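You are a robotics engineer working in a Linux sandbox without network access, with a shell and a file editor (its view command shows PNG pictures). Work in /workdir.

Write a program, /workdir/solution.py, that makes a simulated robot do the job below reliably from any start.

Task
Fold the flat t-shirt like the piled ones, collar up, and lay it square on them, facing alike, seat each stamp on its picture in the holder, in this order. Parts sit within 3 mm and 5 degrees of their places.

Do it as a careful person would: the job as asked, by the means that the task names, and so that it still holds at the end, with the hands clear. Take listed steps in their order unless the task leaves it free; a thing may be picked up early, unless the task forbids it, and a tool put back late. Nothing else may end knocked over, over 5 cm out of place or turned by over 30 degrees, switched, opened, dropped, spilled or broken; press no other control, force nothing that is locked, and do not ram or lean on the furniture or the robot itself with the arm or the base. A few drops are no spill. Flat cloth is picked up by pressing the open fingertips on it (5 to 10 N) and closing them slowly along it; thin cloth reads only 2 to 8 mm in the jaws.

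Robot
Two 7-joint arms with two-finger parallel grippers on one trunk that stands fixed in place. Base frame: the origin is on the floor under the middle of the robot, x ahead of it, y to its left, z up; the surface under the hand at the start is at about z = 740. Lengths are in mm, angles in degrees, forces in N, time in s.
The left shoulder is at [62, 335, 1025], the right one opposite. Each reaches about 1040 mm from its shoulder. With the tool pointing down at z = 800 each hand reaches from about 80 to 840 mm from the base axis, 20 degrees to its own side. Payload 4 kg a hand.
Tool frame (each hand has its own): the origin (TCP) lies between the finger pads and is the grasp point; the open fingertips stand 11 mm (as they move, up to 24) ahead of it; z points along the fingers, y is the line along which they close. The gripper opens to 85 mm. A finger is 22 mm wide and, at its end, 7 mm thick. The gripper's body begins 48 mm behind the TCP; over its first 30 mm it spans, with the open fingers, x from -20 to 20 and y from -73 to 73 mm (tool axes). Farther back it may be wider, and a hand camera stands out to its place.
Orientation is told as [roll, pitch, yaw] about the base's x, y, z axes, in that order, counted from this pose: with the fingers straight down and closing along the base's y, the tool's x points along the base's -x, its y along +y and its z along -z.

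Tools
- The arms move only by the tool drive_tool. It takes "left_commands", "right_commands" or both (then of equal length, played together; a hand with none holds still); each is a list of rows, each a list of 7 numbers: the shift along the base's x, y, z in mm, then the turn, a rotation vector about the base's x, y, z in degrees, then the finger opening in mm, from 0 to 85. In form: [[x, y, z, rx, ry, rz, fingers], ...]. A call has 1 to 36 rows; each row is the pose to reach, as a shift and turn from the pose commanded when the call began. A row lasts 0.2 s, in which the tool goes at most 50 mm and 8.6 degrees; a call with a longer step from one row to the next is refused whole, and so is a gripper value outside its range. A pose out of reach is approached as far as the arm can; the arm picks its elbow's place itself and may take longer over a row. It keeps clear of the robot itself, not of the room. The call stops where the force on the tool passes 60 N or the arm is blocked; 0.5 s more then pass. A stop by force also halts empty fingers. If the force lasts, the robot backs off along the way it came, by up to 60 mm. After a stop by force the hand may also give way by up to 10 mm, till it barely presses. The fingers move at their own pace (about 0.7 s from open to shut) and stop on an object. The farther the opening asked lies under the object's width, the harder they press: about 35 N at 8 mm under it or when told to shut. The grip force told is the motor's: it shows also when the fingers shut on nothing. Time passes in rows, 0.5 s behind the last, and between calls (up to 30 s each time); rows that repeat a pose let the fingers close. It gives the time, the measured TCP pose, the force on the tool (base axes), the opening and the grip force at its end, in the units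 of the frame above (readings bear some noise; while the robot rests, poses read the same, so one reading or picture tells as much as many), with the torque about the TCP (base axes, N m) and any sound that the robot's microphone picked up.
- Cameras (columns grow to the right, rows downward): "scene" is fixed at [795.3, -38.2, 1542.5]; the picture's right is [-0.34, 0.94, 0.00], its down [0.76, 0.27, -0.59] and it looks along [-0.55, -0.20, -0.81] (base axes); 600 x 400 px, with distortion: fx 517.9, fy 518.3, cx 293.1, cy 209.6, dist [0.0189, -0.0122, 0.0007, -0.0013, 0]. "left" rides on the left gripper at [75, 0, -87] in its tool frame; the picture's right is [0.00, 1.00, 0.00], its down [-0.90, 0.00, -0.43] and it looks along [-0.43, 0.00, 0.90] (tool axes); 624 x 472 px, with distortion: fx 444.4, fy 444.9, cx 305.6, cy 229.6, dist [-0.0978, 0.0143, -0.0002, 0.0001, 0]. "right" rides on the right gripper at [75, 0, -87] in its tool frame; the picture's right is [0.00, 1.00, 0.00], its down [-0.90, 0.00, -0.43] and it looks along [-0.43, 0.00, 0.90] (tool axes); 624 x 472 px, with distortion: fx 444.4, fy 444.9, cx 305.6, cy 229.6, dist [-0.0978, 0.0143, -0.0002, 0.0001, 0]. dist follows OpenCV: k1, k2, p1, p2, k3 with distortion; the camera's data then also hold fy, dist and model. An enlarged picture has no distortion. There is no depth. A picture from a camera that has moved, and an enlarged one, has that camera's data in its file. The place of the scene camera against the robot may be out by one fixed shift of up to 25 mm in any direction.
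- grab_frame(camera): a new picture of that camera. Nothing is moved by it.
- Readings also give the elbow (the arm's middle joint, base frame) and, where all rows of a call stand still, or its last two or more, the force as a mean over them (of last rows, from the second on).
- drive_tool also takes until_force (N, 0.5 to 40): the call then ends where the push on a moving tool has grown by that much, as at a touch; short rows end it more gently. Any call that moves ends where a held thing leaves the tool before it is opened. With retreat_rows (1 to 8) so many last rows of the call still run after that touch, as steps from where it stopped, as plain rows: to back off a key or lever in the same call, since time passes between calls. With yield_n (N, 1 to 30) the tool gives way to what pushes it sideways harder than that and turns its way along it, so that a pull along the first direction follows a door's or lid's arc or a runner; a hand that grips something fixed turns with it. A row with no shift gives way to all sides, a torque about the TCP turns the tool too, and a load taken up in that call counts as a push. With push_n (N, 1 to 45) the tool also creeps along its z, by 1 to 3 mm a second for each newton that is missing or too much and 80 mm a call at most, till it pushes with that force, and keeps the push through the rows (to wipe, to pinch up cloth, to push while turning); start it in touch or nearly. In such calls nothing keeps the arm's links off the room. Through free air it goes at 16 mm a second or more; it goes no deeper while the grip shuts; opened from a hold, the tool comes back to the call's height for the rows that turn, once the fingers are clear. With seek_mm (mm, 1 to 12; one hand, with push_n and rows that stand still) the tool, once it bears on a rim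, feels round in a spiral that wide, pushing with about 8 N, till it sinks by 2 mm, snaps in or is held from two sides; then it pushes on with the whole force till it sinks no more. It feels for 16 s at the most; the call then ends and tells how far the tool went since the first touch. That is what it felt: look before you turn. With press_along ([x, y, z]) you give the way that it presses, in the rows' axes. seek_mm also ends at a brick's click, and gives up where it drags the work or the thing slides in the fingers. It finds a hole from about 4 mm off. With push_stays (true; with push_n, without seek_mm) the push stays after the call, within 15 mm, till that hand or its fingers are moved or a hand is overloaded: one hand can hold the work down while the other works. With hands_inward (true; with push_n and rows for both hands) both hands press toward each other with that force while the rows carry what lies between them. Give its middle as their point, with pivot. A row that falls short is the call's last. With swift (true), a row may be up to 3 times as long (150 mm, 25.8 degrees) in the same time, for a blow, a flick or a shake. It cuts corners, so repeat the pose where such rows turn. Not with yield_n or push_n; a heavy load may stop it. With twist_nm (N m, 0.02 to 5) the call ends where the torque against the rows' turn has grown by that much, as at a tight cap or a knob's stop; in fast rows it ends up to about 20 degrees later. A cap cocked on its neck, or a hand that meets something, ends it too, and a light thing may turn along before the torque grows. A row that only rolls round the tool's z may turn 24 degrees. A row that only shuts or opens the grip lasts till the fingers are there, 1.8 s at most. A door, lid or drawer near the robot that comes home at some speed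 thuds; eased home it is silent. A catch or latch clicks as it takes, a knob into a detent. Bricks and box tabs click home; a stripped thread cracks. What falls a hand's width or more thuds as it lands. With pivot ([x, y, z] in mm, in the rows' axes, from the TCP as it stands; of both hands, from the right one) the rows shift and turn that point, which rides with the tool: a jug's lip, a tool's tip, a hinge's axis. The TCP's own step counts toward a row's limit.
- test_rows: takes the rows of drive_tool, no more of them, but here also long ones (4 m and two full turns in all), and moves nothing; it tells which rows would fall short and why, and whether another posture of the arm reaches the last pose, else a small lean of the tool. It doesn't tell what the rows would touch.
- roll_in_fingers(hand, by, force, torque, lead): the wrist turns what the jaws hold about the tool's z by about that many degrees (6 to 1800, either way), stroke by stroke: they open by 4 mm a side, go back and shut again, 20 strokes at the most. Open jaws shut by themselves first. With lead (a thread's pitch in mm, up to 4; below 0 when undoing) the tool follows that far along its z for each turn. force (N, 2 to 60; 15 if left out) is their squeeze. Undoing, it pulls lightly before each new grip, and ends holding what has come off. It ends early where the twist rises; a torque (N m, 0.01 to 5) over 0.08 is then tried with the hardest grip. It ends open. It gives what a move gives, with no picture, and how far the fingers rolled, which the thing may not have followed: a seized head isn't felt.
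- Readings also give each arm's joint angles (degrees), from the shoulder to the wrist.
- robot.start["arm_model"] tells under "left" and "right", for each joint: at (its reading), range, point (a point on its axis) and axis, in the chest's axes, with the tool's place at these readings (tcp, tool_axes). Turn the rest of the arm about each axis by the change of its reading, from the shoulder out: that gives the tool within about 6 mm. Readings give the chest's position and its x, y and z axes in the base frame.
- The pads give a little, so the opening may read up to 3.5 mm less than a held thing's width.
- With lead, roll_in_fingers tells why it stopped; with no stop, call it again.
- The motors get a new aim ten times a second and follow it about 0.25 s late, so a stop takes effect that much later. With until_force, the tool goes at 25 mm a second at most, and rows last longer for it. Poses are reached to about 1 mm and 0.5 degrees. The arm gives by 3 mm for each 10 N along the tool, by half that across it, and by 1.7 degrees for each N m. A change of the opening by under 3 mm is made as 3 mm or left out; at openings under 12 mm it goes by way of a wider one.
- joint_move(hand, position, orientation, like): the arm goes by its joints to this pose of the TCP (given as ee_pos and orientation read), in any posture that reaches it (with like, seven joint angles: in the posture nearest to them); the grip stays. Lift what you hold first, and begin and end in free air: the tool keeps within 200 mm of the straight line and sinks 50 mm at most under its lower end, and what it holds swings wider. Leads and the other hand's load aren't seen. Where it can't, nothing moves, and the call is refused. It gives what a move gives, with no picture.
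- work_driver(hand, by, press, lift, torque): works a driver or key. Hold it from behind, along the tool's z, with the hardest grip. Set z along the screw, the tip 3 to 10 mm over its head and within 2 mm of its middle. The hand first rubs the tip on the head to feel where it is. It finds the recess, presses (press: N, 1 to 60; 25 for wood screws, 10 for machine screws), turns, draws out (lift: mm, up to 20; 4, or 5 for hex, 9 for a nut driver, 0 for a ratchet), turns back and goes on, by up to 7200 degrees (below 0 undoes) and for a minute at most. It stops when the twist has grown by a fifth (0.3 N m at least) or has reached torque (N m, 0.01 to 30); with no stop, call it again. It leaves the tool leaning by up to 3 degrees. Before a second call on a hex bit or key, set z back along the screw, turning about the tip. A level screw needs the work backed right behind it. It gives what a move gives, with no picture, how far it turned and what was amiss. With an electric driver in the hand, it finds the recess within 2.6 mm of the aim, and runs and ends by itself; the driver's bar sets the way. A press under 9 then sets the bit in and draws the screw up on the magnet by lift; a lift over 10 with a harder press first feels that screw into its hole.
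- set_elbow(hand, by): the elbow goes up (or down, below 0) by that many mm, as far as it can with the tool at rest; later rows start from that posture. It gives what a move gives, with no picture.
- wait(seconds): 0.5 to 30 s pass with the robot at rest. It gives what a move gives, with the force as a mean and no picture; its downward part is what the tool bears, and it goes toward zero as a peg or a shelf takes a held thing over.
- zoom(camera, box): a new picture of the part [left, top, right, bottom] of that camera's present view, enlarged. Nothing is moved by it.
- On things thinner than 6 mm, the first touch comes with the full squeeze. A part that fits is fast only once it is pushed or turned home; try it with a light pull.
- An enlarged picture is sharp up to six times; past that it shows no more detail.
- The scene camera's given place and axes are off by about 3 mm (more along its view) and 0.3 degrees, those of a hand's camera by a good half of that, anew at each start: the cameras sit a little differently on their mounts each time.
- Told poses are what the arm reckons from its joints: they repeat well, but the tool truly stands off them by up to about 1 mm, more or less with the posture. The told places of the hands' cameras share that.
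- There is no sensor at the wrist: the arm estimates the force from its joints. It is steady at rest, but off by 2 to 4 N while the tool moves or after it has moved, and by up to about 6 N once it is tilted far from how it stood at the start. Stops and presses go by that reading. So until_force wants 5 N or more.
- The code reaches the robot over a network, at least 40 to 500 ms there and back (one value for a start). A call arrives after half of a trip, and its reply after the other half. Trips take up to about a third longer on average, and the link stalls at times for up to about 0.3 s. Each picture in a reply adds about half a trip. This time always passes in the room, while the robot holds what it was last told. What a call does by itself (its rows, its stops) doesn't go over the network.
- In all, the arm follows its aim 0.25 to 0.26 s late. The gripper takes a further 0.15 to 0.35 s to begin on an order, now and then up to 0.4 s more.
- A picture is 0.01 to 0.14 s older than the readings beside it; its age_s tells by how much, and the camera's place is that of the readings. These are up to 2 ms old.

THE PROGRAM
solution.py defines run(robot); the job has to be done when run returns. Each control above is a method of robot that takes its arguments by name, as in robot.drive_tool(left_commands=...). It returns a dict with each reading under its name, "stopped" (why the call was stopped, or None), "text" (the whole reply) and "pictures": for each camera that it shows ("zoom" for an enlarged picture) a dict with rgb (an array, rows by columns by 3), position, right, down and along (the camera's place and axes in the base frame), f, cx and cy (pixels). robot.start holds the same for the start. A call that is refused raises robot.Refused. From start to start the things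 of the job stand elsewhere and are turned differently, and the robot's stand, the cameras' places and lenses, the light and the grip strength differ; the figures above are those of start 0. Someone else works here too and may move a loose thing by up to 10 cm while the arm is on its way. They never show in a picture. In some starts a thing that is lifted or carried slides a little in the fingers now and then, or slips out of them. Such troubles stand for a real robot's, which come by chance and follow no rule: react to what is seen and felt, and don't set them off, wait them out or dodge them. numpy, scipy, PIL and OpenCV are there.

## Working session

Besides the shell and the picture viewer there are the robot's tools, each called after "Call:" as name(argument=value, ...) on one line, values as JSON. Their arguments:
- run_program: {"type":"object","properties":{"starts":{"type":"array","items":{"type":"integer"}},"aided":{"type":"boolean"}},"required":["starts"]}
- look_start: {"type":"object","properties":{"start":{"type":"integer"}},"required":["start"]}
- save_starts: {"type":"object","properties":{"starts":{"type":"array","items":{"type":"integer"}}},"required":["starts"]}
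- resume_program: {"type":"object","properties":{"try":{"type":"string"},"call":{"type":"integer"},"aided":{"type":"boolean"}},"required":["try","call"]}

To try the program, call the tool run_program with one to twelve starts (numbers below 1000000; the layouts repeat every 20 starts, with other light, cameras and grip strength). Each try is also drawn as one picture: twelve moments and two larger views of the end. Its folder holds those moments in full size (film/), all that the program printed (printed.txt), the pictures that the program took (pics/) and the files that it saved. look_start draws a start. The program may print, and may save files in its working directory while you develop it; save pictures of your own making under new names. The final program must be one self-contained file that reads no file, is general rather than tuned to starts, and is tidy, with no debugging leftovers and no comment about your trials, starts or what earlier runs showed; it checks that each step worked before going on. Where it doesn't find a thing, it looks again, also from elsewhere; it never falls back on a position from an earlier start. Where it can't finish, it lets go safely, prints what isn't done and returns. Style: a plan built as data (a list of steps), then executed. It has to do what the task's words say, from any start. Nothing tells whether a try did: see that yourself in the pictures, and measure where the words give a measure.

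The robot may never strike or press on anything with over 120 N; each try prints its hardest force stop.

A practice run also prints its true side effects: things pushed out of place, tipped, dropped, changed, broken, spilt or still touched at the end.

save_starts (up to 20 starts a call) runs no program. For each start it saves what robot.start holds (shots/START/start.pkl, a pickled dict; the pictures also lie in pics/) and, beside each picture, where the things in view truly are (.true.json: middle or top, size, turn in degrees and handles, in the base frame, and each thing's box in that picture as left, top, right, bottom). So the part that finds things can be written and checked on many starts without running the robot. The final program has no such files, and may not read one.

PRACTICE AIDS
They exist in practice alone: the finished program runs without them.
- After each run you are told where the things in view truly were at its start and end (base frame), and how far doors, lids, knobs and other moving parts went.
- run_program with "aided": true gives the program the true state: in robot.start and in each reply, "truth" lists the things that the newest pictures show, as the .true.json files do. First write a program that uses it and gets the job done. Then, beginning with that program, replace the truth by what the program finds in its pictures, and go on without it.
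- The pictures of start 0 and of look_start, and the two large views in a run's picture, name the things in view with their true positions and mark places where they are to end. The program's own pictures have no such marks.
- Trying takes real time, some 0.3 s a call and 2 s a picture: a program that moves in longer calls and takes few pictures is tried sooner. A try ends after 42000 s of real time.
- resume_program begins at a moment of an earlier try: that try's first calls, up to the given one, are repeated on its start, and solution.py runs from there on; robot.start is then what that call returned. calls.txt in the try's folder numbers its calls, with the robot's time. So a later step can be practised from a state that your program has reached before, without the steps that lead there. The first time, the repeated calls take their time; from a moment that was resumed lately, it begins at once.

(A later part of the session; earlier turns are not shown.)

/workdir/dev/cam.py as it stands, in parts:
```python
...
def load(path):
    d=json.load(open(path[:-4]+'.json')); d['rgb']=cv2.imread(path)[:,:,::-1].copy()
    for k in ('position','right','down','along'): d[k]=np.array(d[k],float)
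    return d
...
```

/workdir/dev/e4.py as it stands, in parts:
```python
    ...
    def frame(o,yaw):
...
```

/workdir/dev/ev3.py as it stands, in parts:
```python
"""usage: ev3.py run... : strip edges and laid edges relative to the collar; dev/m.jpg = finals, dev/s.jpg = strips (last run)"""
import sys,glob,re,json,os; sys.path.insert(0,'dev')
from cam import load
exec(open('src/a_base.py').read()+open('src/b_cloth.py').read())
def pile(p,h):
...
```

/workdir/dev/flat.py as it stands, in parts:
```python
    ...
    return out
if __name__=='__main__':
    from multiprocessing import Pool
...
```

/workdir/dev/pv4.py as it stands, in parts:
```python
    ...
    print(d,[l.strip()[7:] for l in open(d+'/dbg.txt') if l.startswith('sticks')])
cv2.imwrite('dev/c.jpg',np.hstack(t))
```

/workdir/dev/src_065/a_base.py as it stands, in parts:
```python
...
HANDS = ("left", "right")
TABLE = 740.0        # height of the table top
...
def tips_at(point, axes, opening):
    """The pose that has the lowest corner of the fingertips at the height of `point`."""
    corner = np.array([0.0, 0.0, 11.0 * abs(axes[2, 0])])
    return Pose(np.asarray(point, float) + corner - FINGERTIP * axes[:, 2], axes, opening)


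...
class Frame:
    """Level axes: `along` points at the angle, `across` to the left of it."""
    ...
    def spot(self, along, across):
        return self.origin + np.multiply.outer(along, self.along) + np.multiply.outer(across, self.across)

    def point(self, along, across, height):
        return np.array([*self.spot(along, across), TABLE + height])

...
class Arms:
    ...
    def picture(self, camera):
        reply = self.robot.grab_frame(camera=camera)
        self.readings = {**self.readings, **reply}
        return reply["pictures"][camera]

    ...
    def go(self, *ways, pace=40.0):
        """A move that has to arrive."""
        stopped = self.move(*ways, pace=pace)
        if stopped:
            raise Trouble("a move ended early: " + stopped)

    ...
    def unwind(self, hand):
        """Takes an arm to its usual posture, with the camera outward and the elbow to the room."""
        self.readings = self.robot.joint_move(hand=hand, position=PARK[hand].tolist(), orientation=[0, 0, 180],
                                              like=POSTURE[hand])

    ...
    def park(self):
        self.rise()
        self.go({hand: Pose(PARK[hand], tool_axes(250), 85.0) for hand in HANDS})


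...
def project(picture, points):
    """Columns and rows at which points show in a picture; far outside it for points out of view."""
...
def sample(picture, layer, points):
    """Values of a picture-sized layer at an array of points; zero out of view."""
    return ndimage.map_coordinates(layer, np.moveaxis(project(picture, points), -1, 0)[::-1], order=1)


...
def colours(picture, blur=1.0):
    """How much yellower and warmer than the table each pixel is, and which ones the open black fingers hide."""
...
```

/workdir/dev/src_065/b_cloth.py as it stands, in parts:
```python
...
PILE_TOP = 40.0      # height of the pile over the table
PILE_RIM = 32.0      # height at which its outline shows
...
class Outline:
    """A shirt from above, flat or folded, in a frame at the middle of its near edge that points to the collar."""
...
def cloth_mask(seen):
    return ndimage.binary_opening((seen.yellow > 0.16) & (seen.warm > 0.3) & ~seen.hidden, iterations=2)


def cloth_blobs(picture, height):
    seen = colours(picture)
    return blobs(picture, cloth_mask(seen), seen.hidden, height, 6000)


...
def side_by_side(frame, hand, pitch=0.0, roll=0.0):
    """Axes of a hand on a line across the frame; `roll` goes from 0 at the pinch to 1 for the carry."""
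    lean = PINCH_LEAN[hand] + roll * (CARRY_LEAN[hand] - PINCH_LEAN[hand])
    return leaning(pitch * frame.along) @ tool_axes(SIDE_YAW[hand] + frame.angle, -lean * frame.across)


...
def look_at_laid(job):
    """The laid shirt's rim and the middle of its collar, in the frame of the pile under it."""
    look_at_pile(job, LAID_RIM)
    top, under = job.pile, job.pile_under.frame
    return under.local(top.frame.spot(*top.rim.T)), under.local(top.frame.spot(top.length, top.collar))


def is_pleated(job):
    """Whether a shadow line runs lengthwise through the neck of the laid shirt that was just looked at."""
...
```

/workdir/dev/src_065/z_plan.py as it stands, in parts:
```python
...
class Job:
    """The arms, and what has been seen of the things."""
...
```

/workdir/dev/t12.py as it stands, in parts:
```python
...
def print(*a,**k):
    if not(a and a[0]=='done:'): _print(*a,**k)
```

View /workdir/dev/m.jpg

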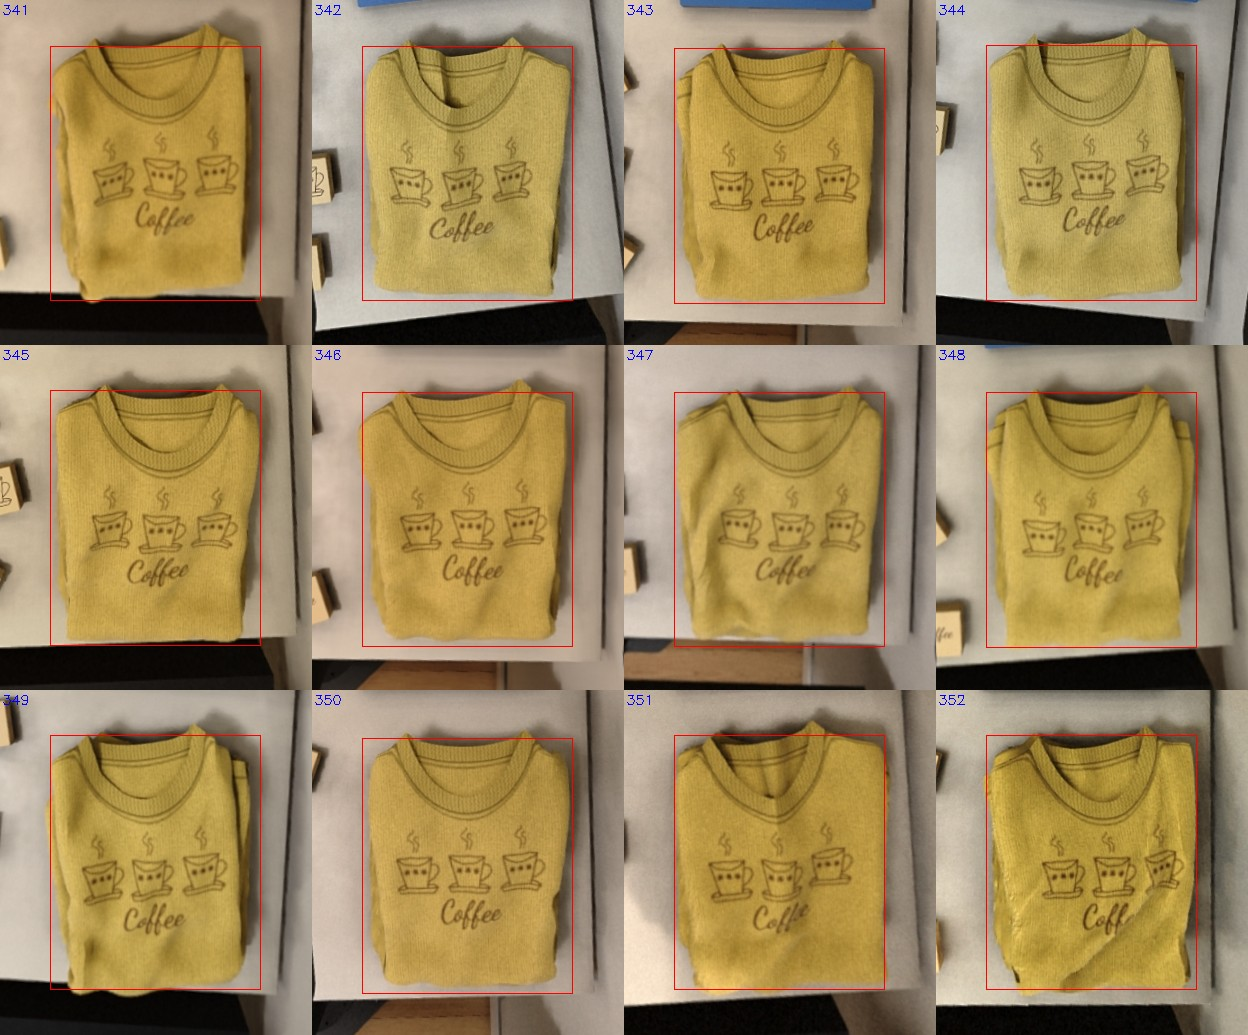

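```bash
cd /workdir && cat > dev/close.py <<'E'
import sys,glob,json; sys.path.insert(0,'dev')
from cam import load
exec(open('src/a_base.py').read()+open('src/b_cloth.py').read())
rows=[]
for d in sys.argv[1:]:
    fs=sorted(glob.glob(f'runs/{d}/pics/*_right.png'))
    lastleft=max(f for f in glob.glob(f'runs/{d}/pics/*_left.png') if abs(load(f)['position'][2]-1310)<15)
    ps=[p for p in map(load,[f for f in fs if f>lastleft])]
    top=[p for p in ps if abs(p['position'][2]-1170)<15]
    b=[b for b in cloth_blobs(top[-1],54) if b.area>25000][0]; c=np.array([*b.middle,795.])
    def crop(p,r=150):
        q=project(p,c); s=p['f']*r/((c-p['position'])@p['along'])
        M=np.array([[210/s,0,210-q[0]*210/s],[0,210/s,210-q[1]*210/s]])
        im=cv2.warpAffine(p['rgb'],M,(420,420),flags=cv2.INTER_CUBIC)
        return np.clip(im*(200/np.percentile(im,95)),0,255).astype(np.uint8)
    first=[p for p in top if any(b.area>25000 for b in cloth_blobs(p,32))][0]
    later=[p for p in ps if p['position'][2]<1140]
    area=lambda p: cloth_mask(colours(p)).sum()
    side=max([p for p in later if p['position'][2]>1100],key=area)
    t=[crop(first),crop(top[-1]),crop(side)]
    cv2.putText(t[0],d+' pile',(3,14),0,.5,(255,0,0),1)
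    rows.append(np.hstack(t))
cv2.imwrite('dev/c.jpg',np.vstack(rows)[...,::-1],[1,92])
E
python3 dev/close.py 069_start342 069_start351 069_start352
```

```text
(no output)
```

View /workdir/dev/c.jpg

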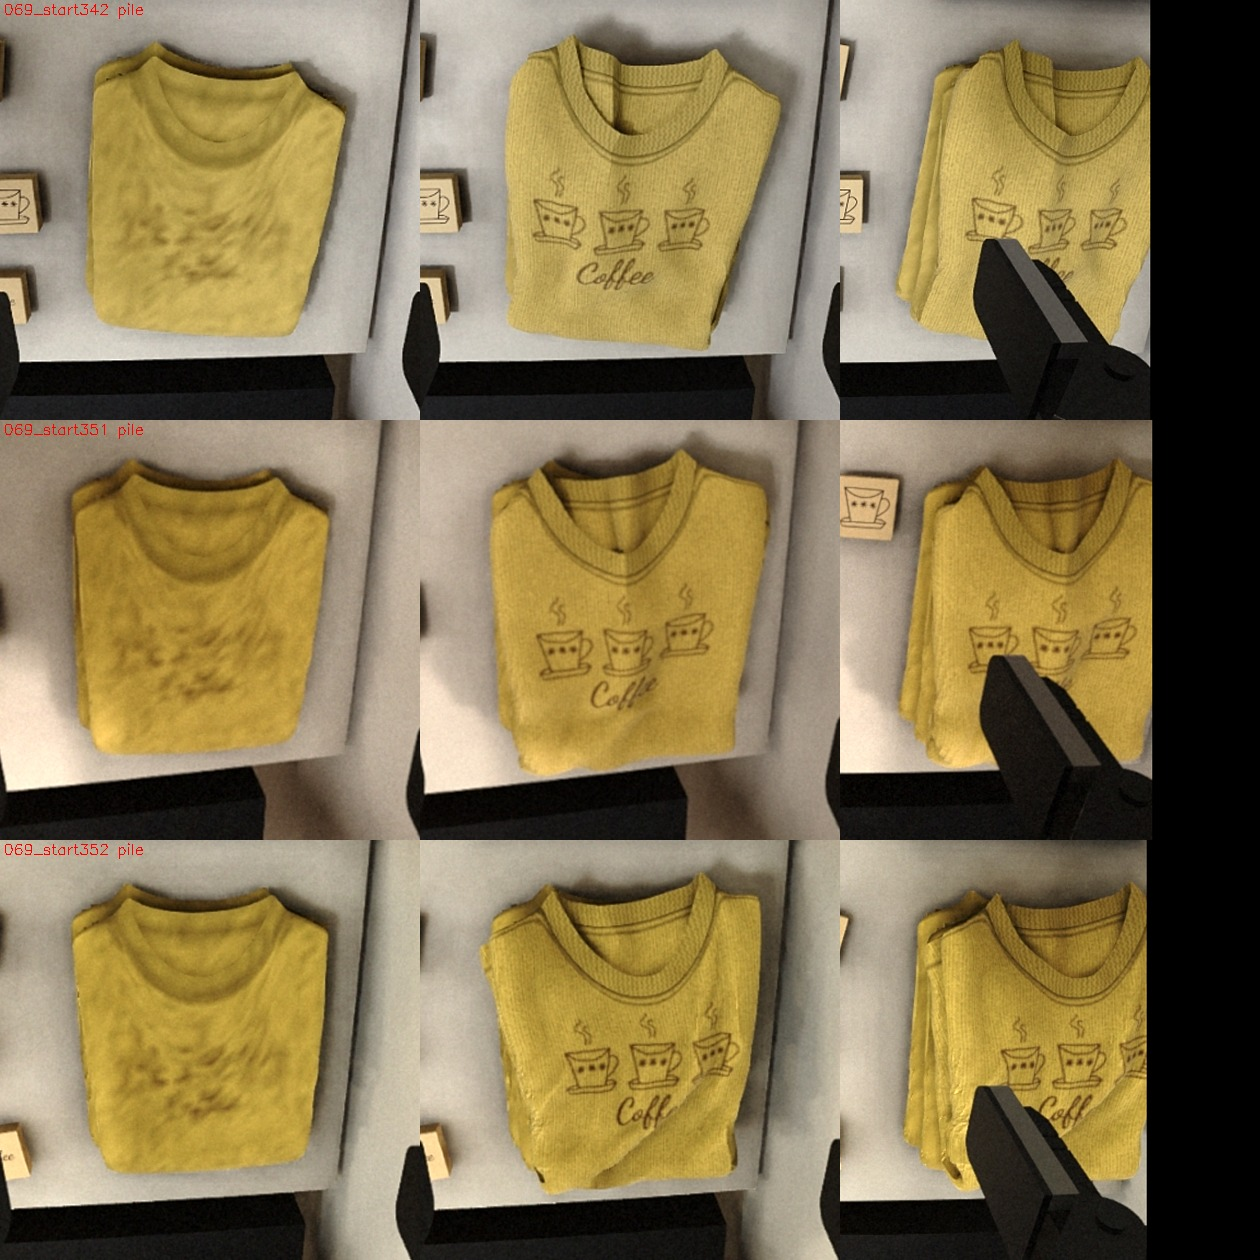

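```bash
cd /workdir; cat > dev/ba.py <<'E'
"""before/after views of the laid shirt"""
import sys,glob,json; sys.path.insert(0,'dev')
from cam import load
exec(open('src/a_base.py').read()+open('src/b_cloth.py').read())
rows=[]
for d in sys.argv[1:]:
    fs=sorted(glob.glob(f'runs/{d}/pics/*_right.png'))
    lastleft=max(f for f in glob.glob(f'runs/{d}/pics/*_left.png') if abs(load(f)['position'][2]-1310)<15)
    top=[(f,load(f)) for f in fs if f>lastleft]; top=[(f,p) for f,p in top if abs(p['position'][2]-1170)<15]
    print(d,[f[-13:-10] for f,p in top])
    b=[b for b in cloth_blobs(top[-1][1],54) if b.area>25000][0]; c=np.array([*b.middle,795.])
    def crop(p,r=145,n=180):
        q=project(p,c); s=p['f']*r/((c-p['position'])@p['along'])
        M=np.array([[n/s,0,n-q[0]*n/s],[0,n/s,n-q[1]*n/s]])
        im=cv2.warpAffine(p['rgb'],M,(2*n,2*n),flags=cv2.INTER_CUBIC)
        return np.clip(im*(200/np.percentile(im,95)),0,255).astype(np.uint8)
    t=[crop(top[1][1]),crop(top[-1][1])]
    cv2.putText(t[0],d,(3,14),0,.5,(255,0,0),1)
    rows.append(np.vstack(t))
cv2.imwrite('dev/c.jpg',np.hstack(rows)[...,::-1],[1,92])
E
python3 dev/ba.py 069_start342 069_start351 069_start352; for s in 342 351 352; do sed -n 50,72p runs/069_start$s/calls.txt | tr '\n' ';' | sed 's/drive_tool/d/g;s/grab_frame/G/g'; echo; done
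```

```text
069_start342 ['050', '071', '072', '084', '086', '087']
069_start351 ['055', '076', '077', '079', '081', '082']
069_start352 ['053', '074', '075', '087', '089', '090']
50 122.8 s d;51 124.3 s d;52 129.8 s d;53 132.6 s d;54 132.7 s G;55 132.8 s G;56 134.9 s d;57 137.1 s d;58 138.7 s d;59 140.2 s d;60 141.6 s d;61 143.4 s d;62 145.0 s d;63 146.6 s d;64 148.1 s d;65 148.2 s G;66 149.0 s d;67 149.0 s G;68 149.2 s G;69 151.1 s d;70 152.7 s d;71 152.7 s G;72 152.8 s zoom;
50 124.3 s d;51 127.5 s d;52 130.2 s d;53 131.6 s d;54 132.9 s d;55 134.6 s d;56 140.1 s d;57 143.1 s d;58 143.3 s G;59 143.7 s G;60 144.7 s d;61 145.0 s G;62 146.0 s d;63 146.3 s G;64 146.7 s G;65 149.5 s d;66 151.3 s d;67 151.5 s G;68 151.9 s zoom;69 154.2 s d;70 154.6 s G;71 160.6 s d;72 160.8 s G;
50 134.4 s d;51 135.8 s d;52 137.1 s d;53 138.7 s d;54 144.3 s d;55 147.3 s d;56 147.5 s G;57 147.9 s G;58 150.2 s d;59 152.8 s d;60 154.5 s d;61 156.4 s d;62 158.1 s d;63 160.3 s d;64 162.1 s d;65 164.0 s d;66 165.8 s d;67 166.2 s G;68 167.3 s d;69 167.6 s G;70 168.1 s G;71 170.3 s d;72 172.1 s d;
```

View /workdir/dev/c.jpg

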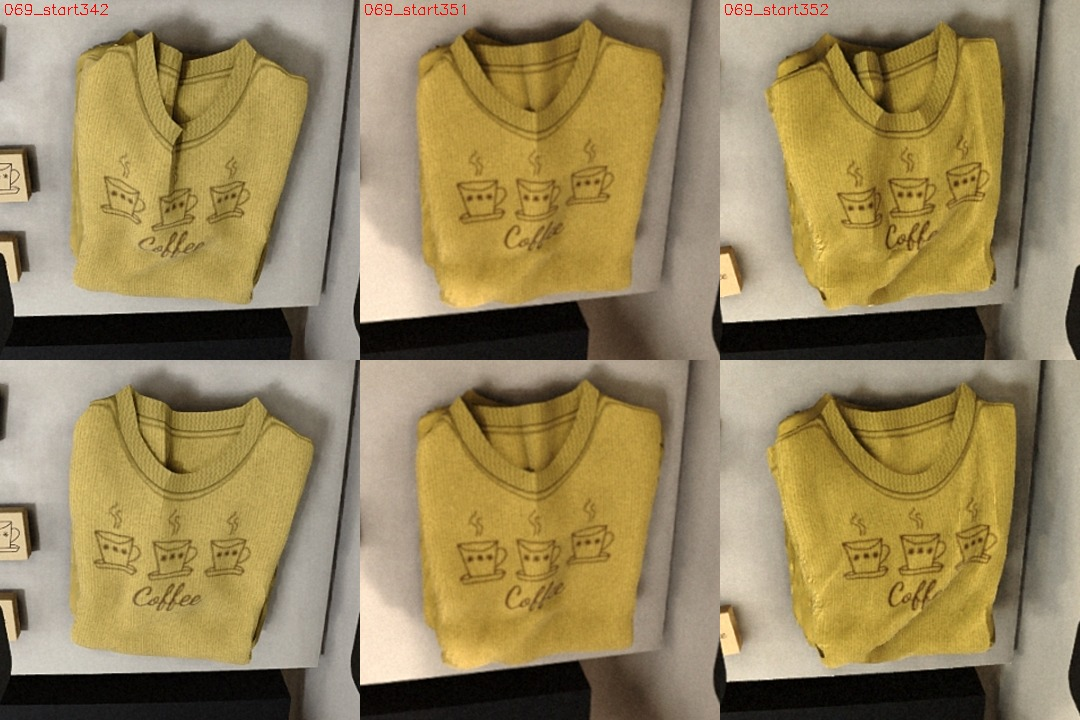

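```bash
cd /workdir && cat dev/pd.py; ls runs | cut -d_ -f1 | uniq -c | tr '\n' ';' | tr -s ' '; cat dev/dbg.py
```

```text
import sys,glob,os,pickle; sys.path.insert(0,'dev')
from cam import load
exec(open('src/a_base.py').read()+open('src/b_cloth.py').read())
def pile(p,h):
    b=[b for b in cloth_blobs(p,h) if not b.cut and b.area>25000 and np.ptp(b.rim,axis=0).max()<340]
    return Outline(b[0]) if b else None
def pleat(picture, top):
    along, across = top.length - np.arange(16, 46), top.collar + np.arange(-30, 31)
    spots = top.frame.spot(along[:, None], across[None, :])
    points = np.dstack([spots, np.full(spots.shape[:2], TABLE + LAID_RIM - 6)])
    shade = np.log(sample(picture, picture["rgb"][..., :2].mean(-1), points) + 4)
    steps = np.abs(np.median(ndimage.gaussian_filter(shade, (2, 1.5), order=(0, 1)), axis=0))
    return steps.max(), across[steps.argmax()]-top.collar, shade
out=[]
for r in sys.argv[1:]:
  for d in sorted(glob.glob(f'runs/{r}_*')):
    if d=='runs/043_start314': continue
    for f in sorted(glob.glob(d+'/pics/*_right.png'))[::-1]:
        p=load(f)
        if abs(p['position'][2]-1170)<15: break
    T=pile(p,LAID_RIM)
    if T is None: continue
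    s,v,sh=pleat(p,T); u,w=np.meshgrid(T.length-np.arange(-5,100,.8),T.collar-np.arange(-60,60,.8),indexing='ij')
    P=np.dstack([T.frame.spot(u,w),np.full(u.shape,TABLE+48)]); im=np.stack([sample(p,p['rgb'][...,c].astype(np.float32),P) for c in (2,1,0)],-1)
    im=np.clip(im*200/np.percentile(im,90),0,255).astype(np.uint8).copy(); cv2.putText(im,'%s_%s %.3f'%(r,d.split('start')[1],s),(1,128),0,.42,(0,0,255),1); cv2.circle(im,(int((60-v)/.8),8),3,(255,0,0),-1)
    out.append((s,v,d[5:],im))
out.sort(key=lambda o:-o[0]); print(len(out),np.round([o[0] for o in out],3))
t=[o[3] for o in out[:27]]; t+=[t[0]*0]*(27-len(t)); cv2.imwrite('dev/c.jpg',np.vstack([np.hstack(t[i:i+9]) for i in (0,9,18)]))
 1 002; 1 003; 1 004; 1 005; 1 006; 1 007; 2 008; 1 009; 4 010; 5 011; 3 012; 6 013; 6 014; 12 015; 8 016; 10 017; 12 018; 12 019; 12 020; 12 021; 12 022; 12 023; 8 024; 8 025; 1 026; 6 027; 11 028; 12 029; 12 030; 12 031; 12 032; 2 033; 12 034; 12 035; 12 036; 12 037; 12 038; 12 039; 12 040; 4 041; 12 042; 8 043; 1 044; 10 045; 1 046; 1 047; 1 048; 1 049; 1 050; 1 051; 12 052; 1 053; 1 054; 1 055; 1 056; 1 057; 1 058; 1 059; 1 060; 1 061; 1 062; 1 063; 1 064; 12 065; 2 066; 1 067; 1 068; 12 069;
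# ---- development only
import time as _time, sys as _sys
_T0=_time.time(); _drive=Arms.drive; _N=[0]; HOOK=[None]; _LOG=open('dbg.txt','w')
def _logged(self,rows,**o):
    r=_drive(self,rows,**o); L=self.readings; f=lambda v:' '.join('%.0f'%x for x in v)
    fr=_sys._getframe(1)
    while fr.f_code.co_name in ('move','go','set_fingers'): fr=fr.f_back
    print('  #%s t%.0f w%.0f'%(fr.f_code.co_name[:8],L['time_s'],_time.time()-_T0),' | '.join('%s %s F %s op %.1f E %s j7 %.0f'%(h[0],f(self.tips(h)),f(L[h+'_force']),L[h+'_opening'],f(L[h+'_elbow']),L[h+'_joint angles'][6]) for h in rows),(r or '')[:160],flush=True,file=_LOG)
    if HOOK[0]: HOOK[0](self,fr.f_code.co_name,rows,o)
    return r
Arms.drive=_logged
def zoom_at(arms,P,half):
    pic=arms.robot.start['pictures'].get('scene') or arms.picture('scene')
    arms.robot.start['pictures']['scene']=pic
    x,y=project(pic,P); r=half*pic['f']/((np.array(P)-pic['position'])@pic['along'])
    x=np.clip(x,r,600-r); y=np.clip(y,r*.75,400-r*.75)
    if x>-1e3: arms.robot.zoom(camera='scene',box=[int(max(0,x-r)),int(max(0,y-r*.75)),int(min(600,x+r)),int(min(400,y+r*.75))])
def hook_cloth(arms,name,rows,o):
    if name in ('tuck_side','fold_onto_pile') and arms.asked['left']==0:
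        P=(arms.tips('left')+arms.tips('right'))/2; P[2]=(P[2]+740)/2
        zoom_at(arms,P,300)
def LOG(*a,quiet=False):
    if not quiet: print(*a,flush=True,file=_LOG)
np.set_printoptions(suppress=True,precision=1,linewidth=200)
Outline.__str__=lambda self:"%.0f x %.0f mm at %.0f, %.0f, turned %.1f degrees"%(self.length,np.ptp(self.rim[:,1]),*self.frame.spot(self.length/2,0.0),self.frame.angle)
```

```bash
cd /workdir && diff dev/src_042/a_base.py src/a_base.py; diff dev/src_042/b_cloth.py src/b_cloth.py | head -60; diff dev/src_039/b_cloth.py dev/src_042/b_cloth.py | head -30; python3 dev/ev3.py 038 039 042 043 045 052 | cut -c1-62 | grep -v sd
```

```text
16a17
> WRIST = 310.0        # the wrist lies this far behind it
22c22
<         self.collar, self.collar_width = self.find_collar()
---
>         self.collar = self.find_collar()
48c48
<         """How far across the collar's middle lies, and its width: it is a notch between two peaks in the far edge."""
---
>         """How far across the collar's middle lies: it is a notch between two peaks in the far edge."""
53c53
<         return float(across[middles.flat[best]]), 2.0 * halves.flat[best]
---
>         return float(across[middles.flat[best]])
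70,71c70,71
<     eye = np.clip(np.add(spot, [100, 0]), [470, -320], [720, 0])
<     return camera_on(np.clip(np.subtract(spot, [15, 0]), eye - [150, 110], eye + [0, 110]), eye, 430)
---
>     eye = np.clip(np.add(spot, [100, 0]), [520, -320], [720, 0])
>     return camera_on(np.clip(np.subtract(spot, [15, 0]), eye - [190, 110], eye + [0, 110]), eye, 430)
148a149
> WRIST_AHEAD = 410.0                             # with the wrist farther back, the upright upper arm may tip to the wall
255c256,257
<     target = Frame(job.pile.frame.spot(job.pile.length / 2 - 106, 1.0), job.pile.frame.angle)
---
>     job.pile_under = job.pile
>     target = Frame(job.pile.frame.spot(job.pile.length / 2 - 103, 3.0), job.pile.frame.angle)
258a261,263
>         if frame is target:
>             ahead = max(frame.spot(along, held["right"])[0] - WRIST_AHEAD, 0.0)
>             pitch = min(pitch, math.degrees(ahead / (WRIST + FINGERTIP)))
274,276c279,286
< def check_pile(job):
<     """Compares the laid shirt's outline and collar with the pile as it was."""
<     before = job.pile
---
> # ---------------------------------------------------------------- tidying the laid shirt
> 
> # Openings of a smoothing stroke, and how far the hand sinks meanwhile, since opening fingertips draw back.
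> STROKE = [(50, 0), (58, 1), (66, 2), (74, 4), (82, 6)]
> 
> 
> def look_at_laid(job):
>     """The laid shirt's rim and the middle of its collar, in the frame of the pile under it."""
278,281c288,343
<     top = job.pile
<     rim = before.frame.local(top.frame.spot(*top.rim.T))
<     edges = np.abs([rim.min(0) - before.rim.min(0), rim.max(0) - before.rim.max(0)]).max()
<     size = np.abs(np.ptp(rim, axis=0) - np.ptp(before.rim, axis=0)).max()
---
>     top, under = job.pile, job.pile_under.frame
>     return under.local(top.frame.spot(*top.rim.T)), under.local(top.frame.spot(top.length, top.collar))
> 
> 
> def is_pleated(job):
>     """Whether a shadow line runs lengthwise through the neck of the laid shirt that was just looked at."""
>     top, picture = job.pile, job.arms.picture("right")
>     neck = np.array([[top.frame.point(top.length - behind, top.collar + across, LAID_RIM - 6)
>                       for across in range(-30, 31)] for behind in range(16, 46)])
>     shade = np.log(sample(picture, picture["rgb"][..., :2].mean(-1), neck) + 4)
>     steps = np.median(ndimage.gaussian_filter(shade, (2, 1.5), order=(0, 1)), axis=0)
>     LOG("sticks pleat %.3f" % np.abs(steps).max())
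144,145c144,145
< SPREAD = {1: (-4, -1), -1: (7, 10)}             # how far inside the pile's half width a side is pinched: hem, shoulder
< PINCH_ACROSS = {"left": 38.0, "right": -34.0}   # the two pinches on the strip's middle line
---
> SPREAD = {1: (-1, -3), -1: (5, 10)}             # how far inside the pile's half width a side is pinched: hem, shoulder
> PINCH_ACROSS = {"left": 36.0, "right": -36.0}   # the two pinches on the strip's middle line
255c255
<     target = Frame(job.pile.frame.spot(job.pile.length / 2 - 105, 3.0), job.pile.frame.angle)
---
>     target = Frame(job.pile.frame.spot(job.pile.length / 2 - 106, 1.0), job.pile.frame.angle)
289c289
<         print("not done: the shirt is not smooth, a pleat narrows its collar")
---
>         print("not done: the collar shows too narrow, so the shirt may not lie smooth")
12   U looks 2 L1 86 | L  76 R  84 W 159 | flare  18  11 | max
203  U looks 2 L1 89 | L  78 R  86 W 163 | flare  10   7 | max
255  U looks 2 L1 90 | L  79 R  87 W 166 | flare  11  13 | max
256  U looks 2 L1 84 | L  77 R  76 W 153 | flare  27  10 | max
257  U looks 2 L1 82 | L  82 R  85 W 166 | flare  27   7 | max
262  U looks 2 L1 82 | L  77 R  83 W 160 | flare   6  21 | max
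267  U looks 2 L1 89 | L  92 R  69 W 162 | flare   8  14 | max
268  U looks 2 L1 90 | L  78 R  82 W 160 | flare   5  18 | max
270  U looks 2 L1 83 | L  73 R  81 W 153 | flare  28   5 | max
271  U looks 2 L1 89 | L  85 R  83 W 169 | flare  17   4 | max
275  U looks 2 L1 94 | L  87 R  79 W 166 | flare  15  14 | max
277  U looks 2 L1 84 | L  73 R  91 W 164 | flare  11  11 | max
038 mean [ 86.7  79.8  82.1 161.8  15.2  11.2 187.8 165.8 234.
285   looks 2 L1 90 | L  79 R  88 W 168 | flare  30  10 | max 
286   looks 2 L1 87 | L  80 R  80 W 159 | flare  27   2 | max 
287   looks 2 L1 80 | L  75 R  75 W 151 | flare  16  12 | max 
288   looks 2 L1 81 | L  73 R  77 W 149 | flare  34   7 | max 
289   looks 2 L1 86 | L  70 R  80 W 149 | flare  11   9 | max 
290   looks 2 L1 88 | L  79 R  84 W 162 | flare   5  16 | max 
291   looks 2 L1 84 | L  76 R  86 W 161 | flare  12  18 | max 
292   looks 2 L1 87 | L  82 R  81 W 163 | flare  14  12 | max 
293   looks 2 L1 86 | L  78 R  75 W 152 | flare  30  11 | max 
294   looks 2 L1 85 | L  73 R  84 W 157 | flare  14   5 | max 
295   looks 2 L1 85 | L  77 R  78 W 155 | flare  16  13 | max 
296   looks 2 L1 84 | L  72 R  83 W 154 | flare  21   4 | max 
039 mean [ 85.2  76.2  80.8 156.8  19.2  10.  184.2 160.1 235.
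297   looks 2 L1 84 | L  83 R  71 W 155 | flare  23  14 | max 
298   looks 2 L1 96 | L  88 R  80 W 169 | flare  12  15 | max 
299   looks 2 L1 87 | L  88 R  70 W 157 | flare  22  17 | max 
300   looks 2 L1 83 | L  78 R  81 W 160 | flare  19   9 | max 
301   looks 2 L1 86 | L  88 R  77 W 165 | flare   8  13 | max 
302   looks 2 L1 85 | L  81 R  83 W 163 | flare   6  13 | max 
303   looks 2 L1 86 | L  71 R  86 W 157 | flare  13  10 | max 
304   looks 2 L1 84 | L  77 R  82 W 159 | flare  20   7 | max 
305   looks 2 L1 87 | L  77 R  91 W 169 | flare  11  19 | max 
306   looks 2 L1 84 | L  80 R  75 W 156 | flare  16  17 | max 
307   looks 2 L1 83 | L  78 R  75 W 153 | flare  15  10 | max 
308   looks 2 L1 80 | L  72 R  86 W 158 | flare  18  20 | max 
042 mean [ 85.5  80.2  79.8 160.   15.4  13.6 187.2 162.3 232.
309   looks 2 L1 89 | L  77 R  91 W 168 | flare  28   0 | max 
310   looks 2 L1 84 | L  78 R  83 W 161 | flare  16  14 | max 
311   looks 2 L1 86 | L  87 R  83 W 170 | flare   4  12 | max 
312   looks 2 L1 85 | L  75 R  88 W 163 | flare  37   5 | max 
313   looks 2 L1 84 | L  87 R  84 W 172 | flare  14   8 | max 
314   looks 1 L1 88 | L  83 R  90 W 174 | flare  -4   1 | max 
315   looks 2 L1 87 | L  78 R  83 W 162 | flare  38   6 | max 
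316   looks 2 L1 86 | L  86 R  79 W 165 | flare   8  15 | max 
043 mean [ 86.1  81.4  85.1 166.6  17.7   7.6 192.  165.7 232.
291  W looks 2 L1 89 | L  83 R  75 W 158 | flare   7  18 | max
298  W looks 2 L1 96 | L  98 R  72 W 170 | flare  13  28 | max
300  W looks 2 L1 84 | L  64 R  97 W 161 | flare  11  11 | max
301  W looks 2 L1 76 | L  81 R  80 W 161 | flare  21  24 | max
305  W looks 2 L1 84 | L  81 R  75 W 157 | flare  27   6 | max
309  W looks 2 L1 84 | L  73 R  89 W 162 | flare  29  13 | max
312  W looks 2 L1 86 | L  76 R  91 W 168 | flare  23  17 | max
313  W looks 2 L1 88 | L  77 R  79 W 156 | flare  27  15 | max
314  W looks 2 L1 87 | L  90 R  79 W 169 | flare  15   4 | max
315  W looks 2 L1 86 | L  72 R  88 W 160 | flare   8  16 | max
045 mean [ 86.   79.6  82.5 162.1  18.1  15.1 194.5 161.8 243.
317   looks 4 L1 85 | L  85 R  92 W 176 | flare   3  15 | max 
318   looks 3 L1 84 | L  65 R  89 W 155 | flare  12  18 | max 
319   looks 3 L1 83 | L  83 R  79 W 162 | flare   9  10 | max 
320   looks 3 L1 86 | L  80 R  83 W 162 | flare  17  12 | max 
321   looks 3 L1 82 | L  76 R  87 W 163 | flare   6  14 | max 
322   looks 3 L1 84 | L  79 R  81 W 160 | flare  12  14 | max 
323   looks 3 L1 83 | L  65 R  90 W 154 | flare  18   8 | max 
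324   looks 3 L1 87 | L  82 R  85 W 167 | flare  -0  17 | max 
325   looks 4 L1 87 | L  80 R  84 W 164 | flare  12  16 | max 
326   looks 3 L1 85 | L  76 R  84 W 160 | flare  24   3 | max 
327   looks 3 L1 90 | L  91 R  73 W 163 | flare  15  17 | max 
328   looks 3 L1 84 | L  75 R  85 W 160 | flare  12  15 | max 
052 mean [ 85.1  78.1  84.2 162.2  11.7  13.2 187.7 161.2 236.
```

```bash
cd /workdir && cat > dev/st.py <<'E'
import sys,glob; sys.path.insert(0,'dev')
from cam import load
exec(open('src/a_base.py').read()+open('src/b_cloth.py').read())
def rect(p,F,us,vs,h):
    u,v=np.meshgrid(us,vs,indexing='ij'); P=np.concatenate([F.spot(u,v),np.full(u.shape+(1,),TABLE+h)],-1)
    im=np.stack([sample(p,p['rgb'][...,c].astype(np.float32),P) for c in range(3)],-1)
    return np.clip(im*200/np.percentile(im,95),0,255).astype(np.uint8).copy()
def strip(d):
    S=[]
    for f in sorted(glob.glob(f'runs/{d}/pics/*_left.png')):
        p=load(f)
        if abs(p['position'][2]-1310)>15: continue
        b=[b for b in cloth_blobs(p,5.) if not b.cut and b.area>45000 and np.ptp(b.rim[:,0])>300]
        if b: S.append((Outline(b[0]),p))
    return S
if __name__=='__main__':
  t=[]
  for a in sys.argv[1:]:
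    d=a.replace('_','_start'); c,p=strip(d)[-1]
    im=rect(p,c.frame,np.arange(465,-15,-1.),np.arange(120,-120,-1.),5)
    cv2.putText(im,a+' %.0f'%c.frame.angle,(2,14),0,.45,(0,0,255),1)
    f=c.length/2-5
    for v in (36,-36): cv2.circle(im,(120-v,int(465-f)),3,(255,0,0),-1)
    cv2.line(im,(120,0),(120,25),(255,0,0),1); t.append(im)
  while len(t)%6: t.append(t[0]*0)
  cv2.imwrite('dev/s.jpg',np.vstack([np.hstack(t[i:i+6]) for i in range(0,len(t),6)])[...,::-1],[1,90])
E
python3 dev/st.py 045_300 052_318 052_324 069_342 069_351 069_352 052_323 069_349 069_345 069_350 065_330 065_336
```

```text
(no output)
```

View /workdir/dev/s.jpg

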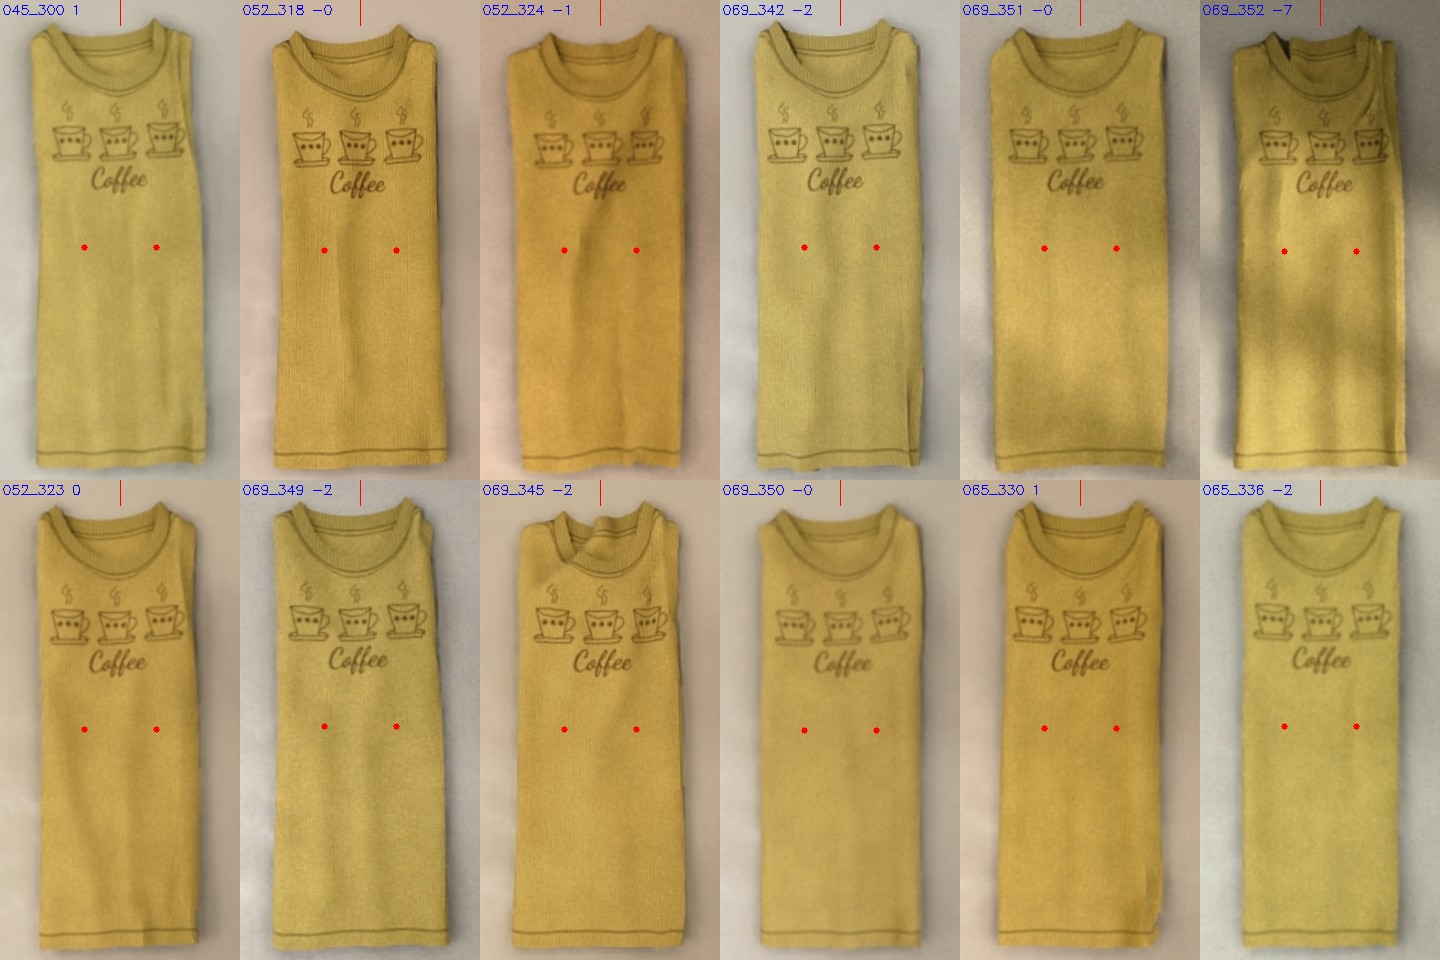

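```bash
cd /workdir
cat > dev/mk16.py <<'E'
import sys,glob; sys.path.insert(0,'dev')
from cam import load
exec(open('src/a_base.py').read()+open('src/b_cloth.py').read())
D={}
for d in '045_start300 052_start318 052_start324 069_start342 069_start351 069_start352 069_start345 069_start350 065_start334 065_start340 069_start341 069_start347'.split():
    lastleft=max(f for f in glob.glob(f'runs/{d}/pics/*_left.png') if abs(load(f)['position'][2]-1310)<15)
    ps=[p for p in map(load,sorted(f for f in glob.glob(f'runs/{d}/pics/*_right.png') if f>lastleft)) if abs(p['position'][2]-1170)<15]
    B=Outline([b for b in cloth_blobs(ps[0],PILE_RIM) if b.area>25000 and np.ptp(b.rim,axis=0).max()<340][0])
    D[int(d[-3:])]=(B.frame.origin.round(1).tolist(),round(B.frame.angle,2),round(float(B.length),1),[B.rim.min(0).round().tolist(),B.rim.max(0).round().tolist()])
    L=open(f'runs/{d}/calls.txt').read().split('\n'); k=[i for i in range(45,len(L)-8) if all('drive' in L[i-j] for j in range(1,11)) and 'grab' in L[i]]
    print(d,[L[i-1].split()[0] for i in k])
open('dev/t16.py','w').write('''
import os,types
D=%r
def run(robot):
    job=Job(robot); arms=job.arms
    o,a,L,rim=D[int(os.getcwd().split('start')[-1])]; F=Frame(o,a)
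    job.pile=job.pile_under=types.SimpleNamespace(frame=F,length=L,rim=np.array(rim),middle=F.spot(L/2,0))
    smooth_top(job); look_at_laid(job); is_pleated(job)
'''%D)
E
python3 dev/mk16.py
cat > dev/v2.py <<'E'

def smooth_top(job):
    arms, frame = job.arms, job.pile_under.frame
    _, collar = look_at_laid(job); is_pleated(job)

    def at(behind, apart, height):
        return {hand: tips_at(frame.point(collar[0] - behind, collar[1] + side * apart, height),
                              side_by_side(frame, hand), 0) for hand, side in zip(HANDS, (1, -1))}
    for behind in (42, 105):
        arms.go(at(behind, 50, 130), at(behind, 50, PILE_TOP + 30))
        arms.go(at(behind, 50, PILE_TOP + 6), pace=6)
        arms.go(at(behind, 64, PILE_TOP + 6), pace=4)
        arms.go(at(behind, 64, 130), pace=20)
    arms.park()
E
./build.sh dbg.py v2.py t16.py
cat > dev/pv5.py <<'E'
import cv2,glob,sys,numpy as np
t=[]
for r in sys.argv[1:]:
    d=glob.glob(f'runs/{r}_*')[0]; R=sorted(glob.glob(d+'/pics/*right.png')); c=[]
    for f in (R[1],R[-1]):
        im=cv2.imread(f)[70:340,182:442]; c.append(np.clip(im*(210/np.percentile(im,97)),0,255).astype(np.uint8))
    cv2.putText(c[0],d[5:],(2,12),0,.45,(0,0,255),1); t.append(np.vstack(c))
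    print(d,[l.strip()[7:] for l in open(d+'/dbg.txt') if l.startswith('sticks')],[l[6:15] for l in open(d+'/dbg.txt') if l.startswith('pile')])
cv2.imwrite('dev/c.jpg',np.hstack(t),[1,92])
E
```

```text
045_start300 ['53']
052_start318 ['55']
052_start324 ['55']
069_start342 ['53']
069_start351 ['57']
069_start352 ['55']
069_start345 ['53']
069_start350 ['55']
065_start334 ['55']
065_start340 ['55']
069_start341 ['53']
069_start347 ['53']
```

Call:
resume_program(try="069_start342", call=53, aided=true)

```text
start 342: the program crashed; ended at 142 s after 7 calls; force stops 0; side effects: none; picture: runs/070_start342/film.png
truly, at the start (base frame, mm): stamped yellow t-shirt middle [481.0, 70.0, 742.0], its own corners (two of the hem, then the upper outer ends) [[250.0, 237.0, 742.0], [250.0, -96.0, 742.0], [596.0, -182.0, 743.0], [596.0, 322.0, 743.0]], the middle of its top edge [684.0, 70.0, 742.0], 100% lying open; wooden coffee stamp middle [276.0, -163.0, 749.0], turned -91.0 degrees; wooden cup stamp middle [361.0, -183.0, 749.0], turned -90.0 degrees; wooden steam stamp middle [466.0, -166.0, 749.0], turned -100.0 degrees; folded yellow t-shirt middle [359.0, -340.0, 771.0], turned -97.0 degrees; folded yellow t-shirt middle [369.0, -344.0, 750.0], turned -100.0 degrees; blue stamp holder middle [560.0, -350.0, 747.0], turned -90.0 degrees; brown ink cube middle [670.0, -400.0, 749.0], turned -90.0 degrees
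truly, at the end (base frame, mm): stamped yellow t-shirt middle [364.0, -339.0, 796.0], its own corners (two of the hem, then the upper outer ends) [[476.0, -326.0, 790.0], [459.0, -386.0, 793.0], [412.0, -293.0, 804.0], [413.0, -368.0, 789.0]], the middle of its top edge [468.0, -344.0, 783.0], 25% lying open; wooden coffee stamp middle [276.0, -163.0, 749.0], turned -91.0 degrees; wooden cup stamp middle [361.0, -183.0, 749.0], turned -90.0 degrees; wooden steam stamp middle [466.0, -166.0, 749.0], turned -100.0 degrees; folded yellow t-shirt middle [359.0, -340.0, 771.0], turned -97.0 degrees; folded yellow t-shirt middle [369.0, -344.0, 750.0], turned -100.0 degrees; blue stamp holder middle [560.0, -350.0, 747.0], turned -90.0 degrees; brown ink cube middle [670.0, -400.0, 749.0], turned -90.0 degrees
Traceback (most recent call last):
  File "solution.py", line 1330, in run
    smooth_top(job); look_at_laid(job); is_pleated(job)
    ~~~~~~~~~~^^^^^
  File "solution.py", line 1321, in smooth_top
    arms.go(at(behind, 64, 130), pace=20)
    ~~~~~~~^^^^^^^^^^^^^^^^^^^^^^^^^^^^^^
  File "solution.py", line 174, in go
    raise Trouble("a move ended early: " + stopped)
<run_path>.Trouble: a move ended early: a hand fell short of its aim
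```

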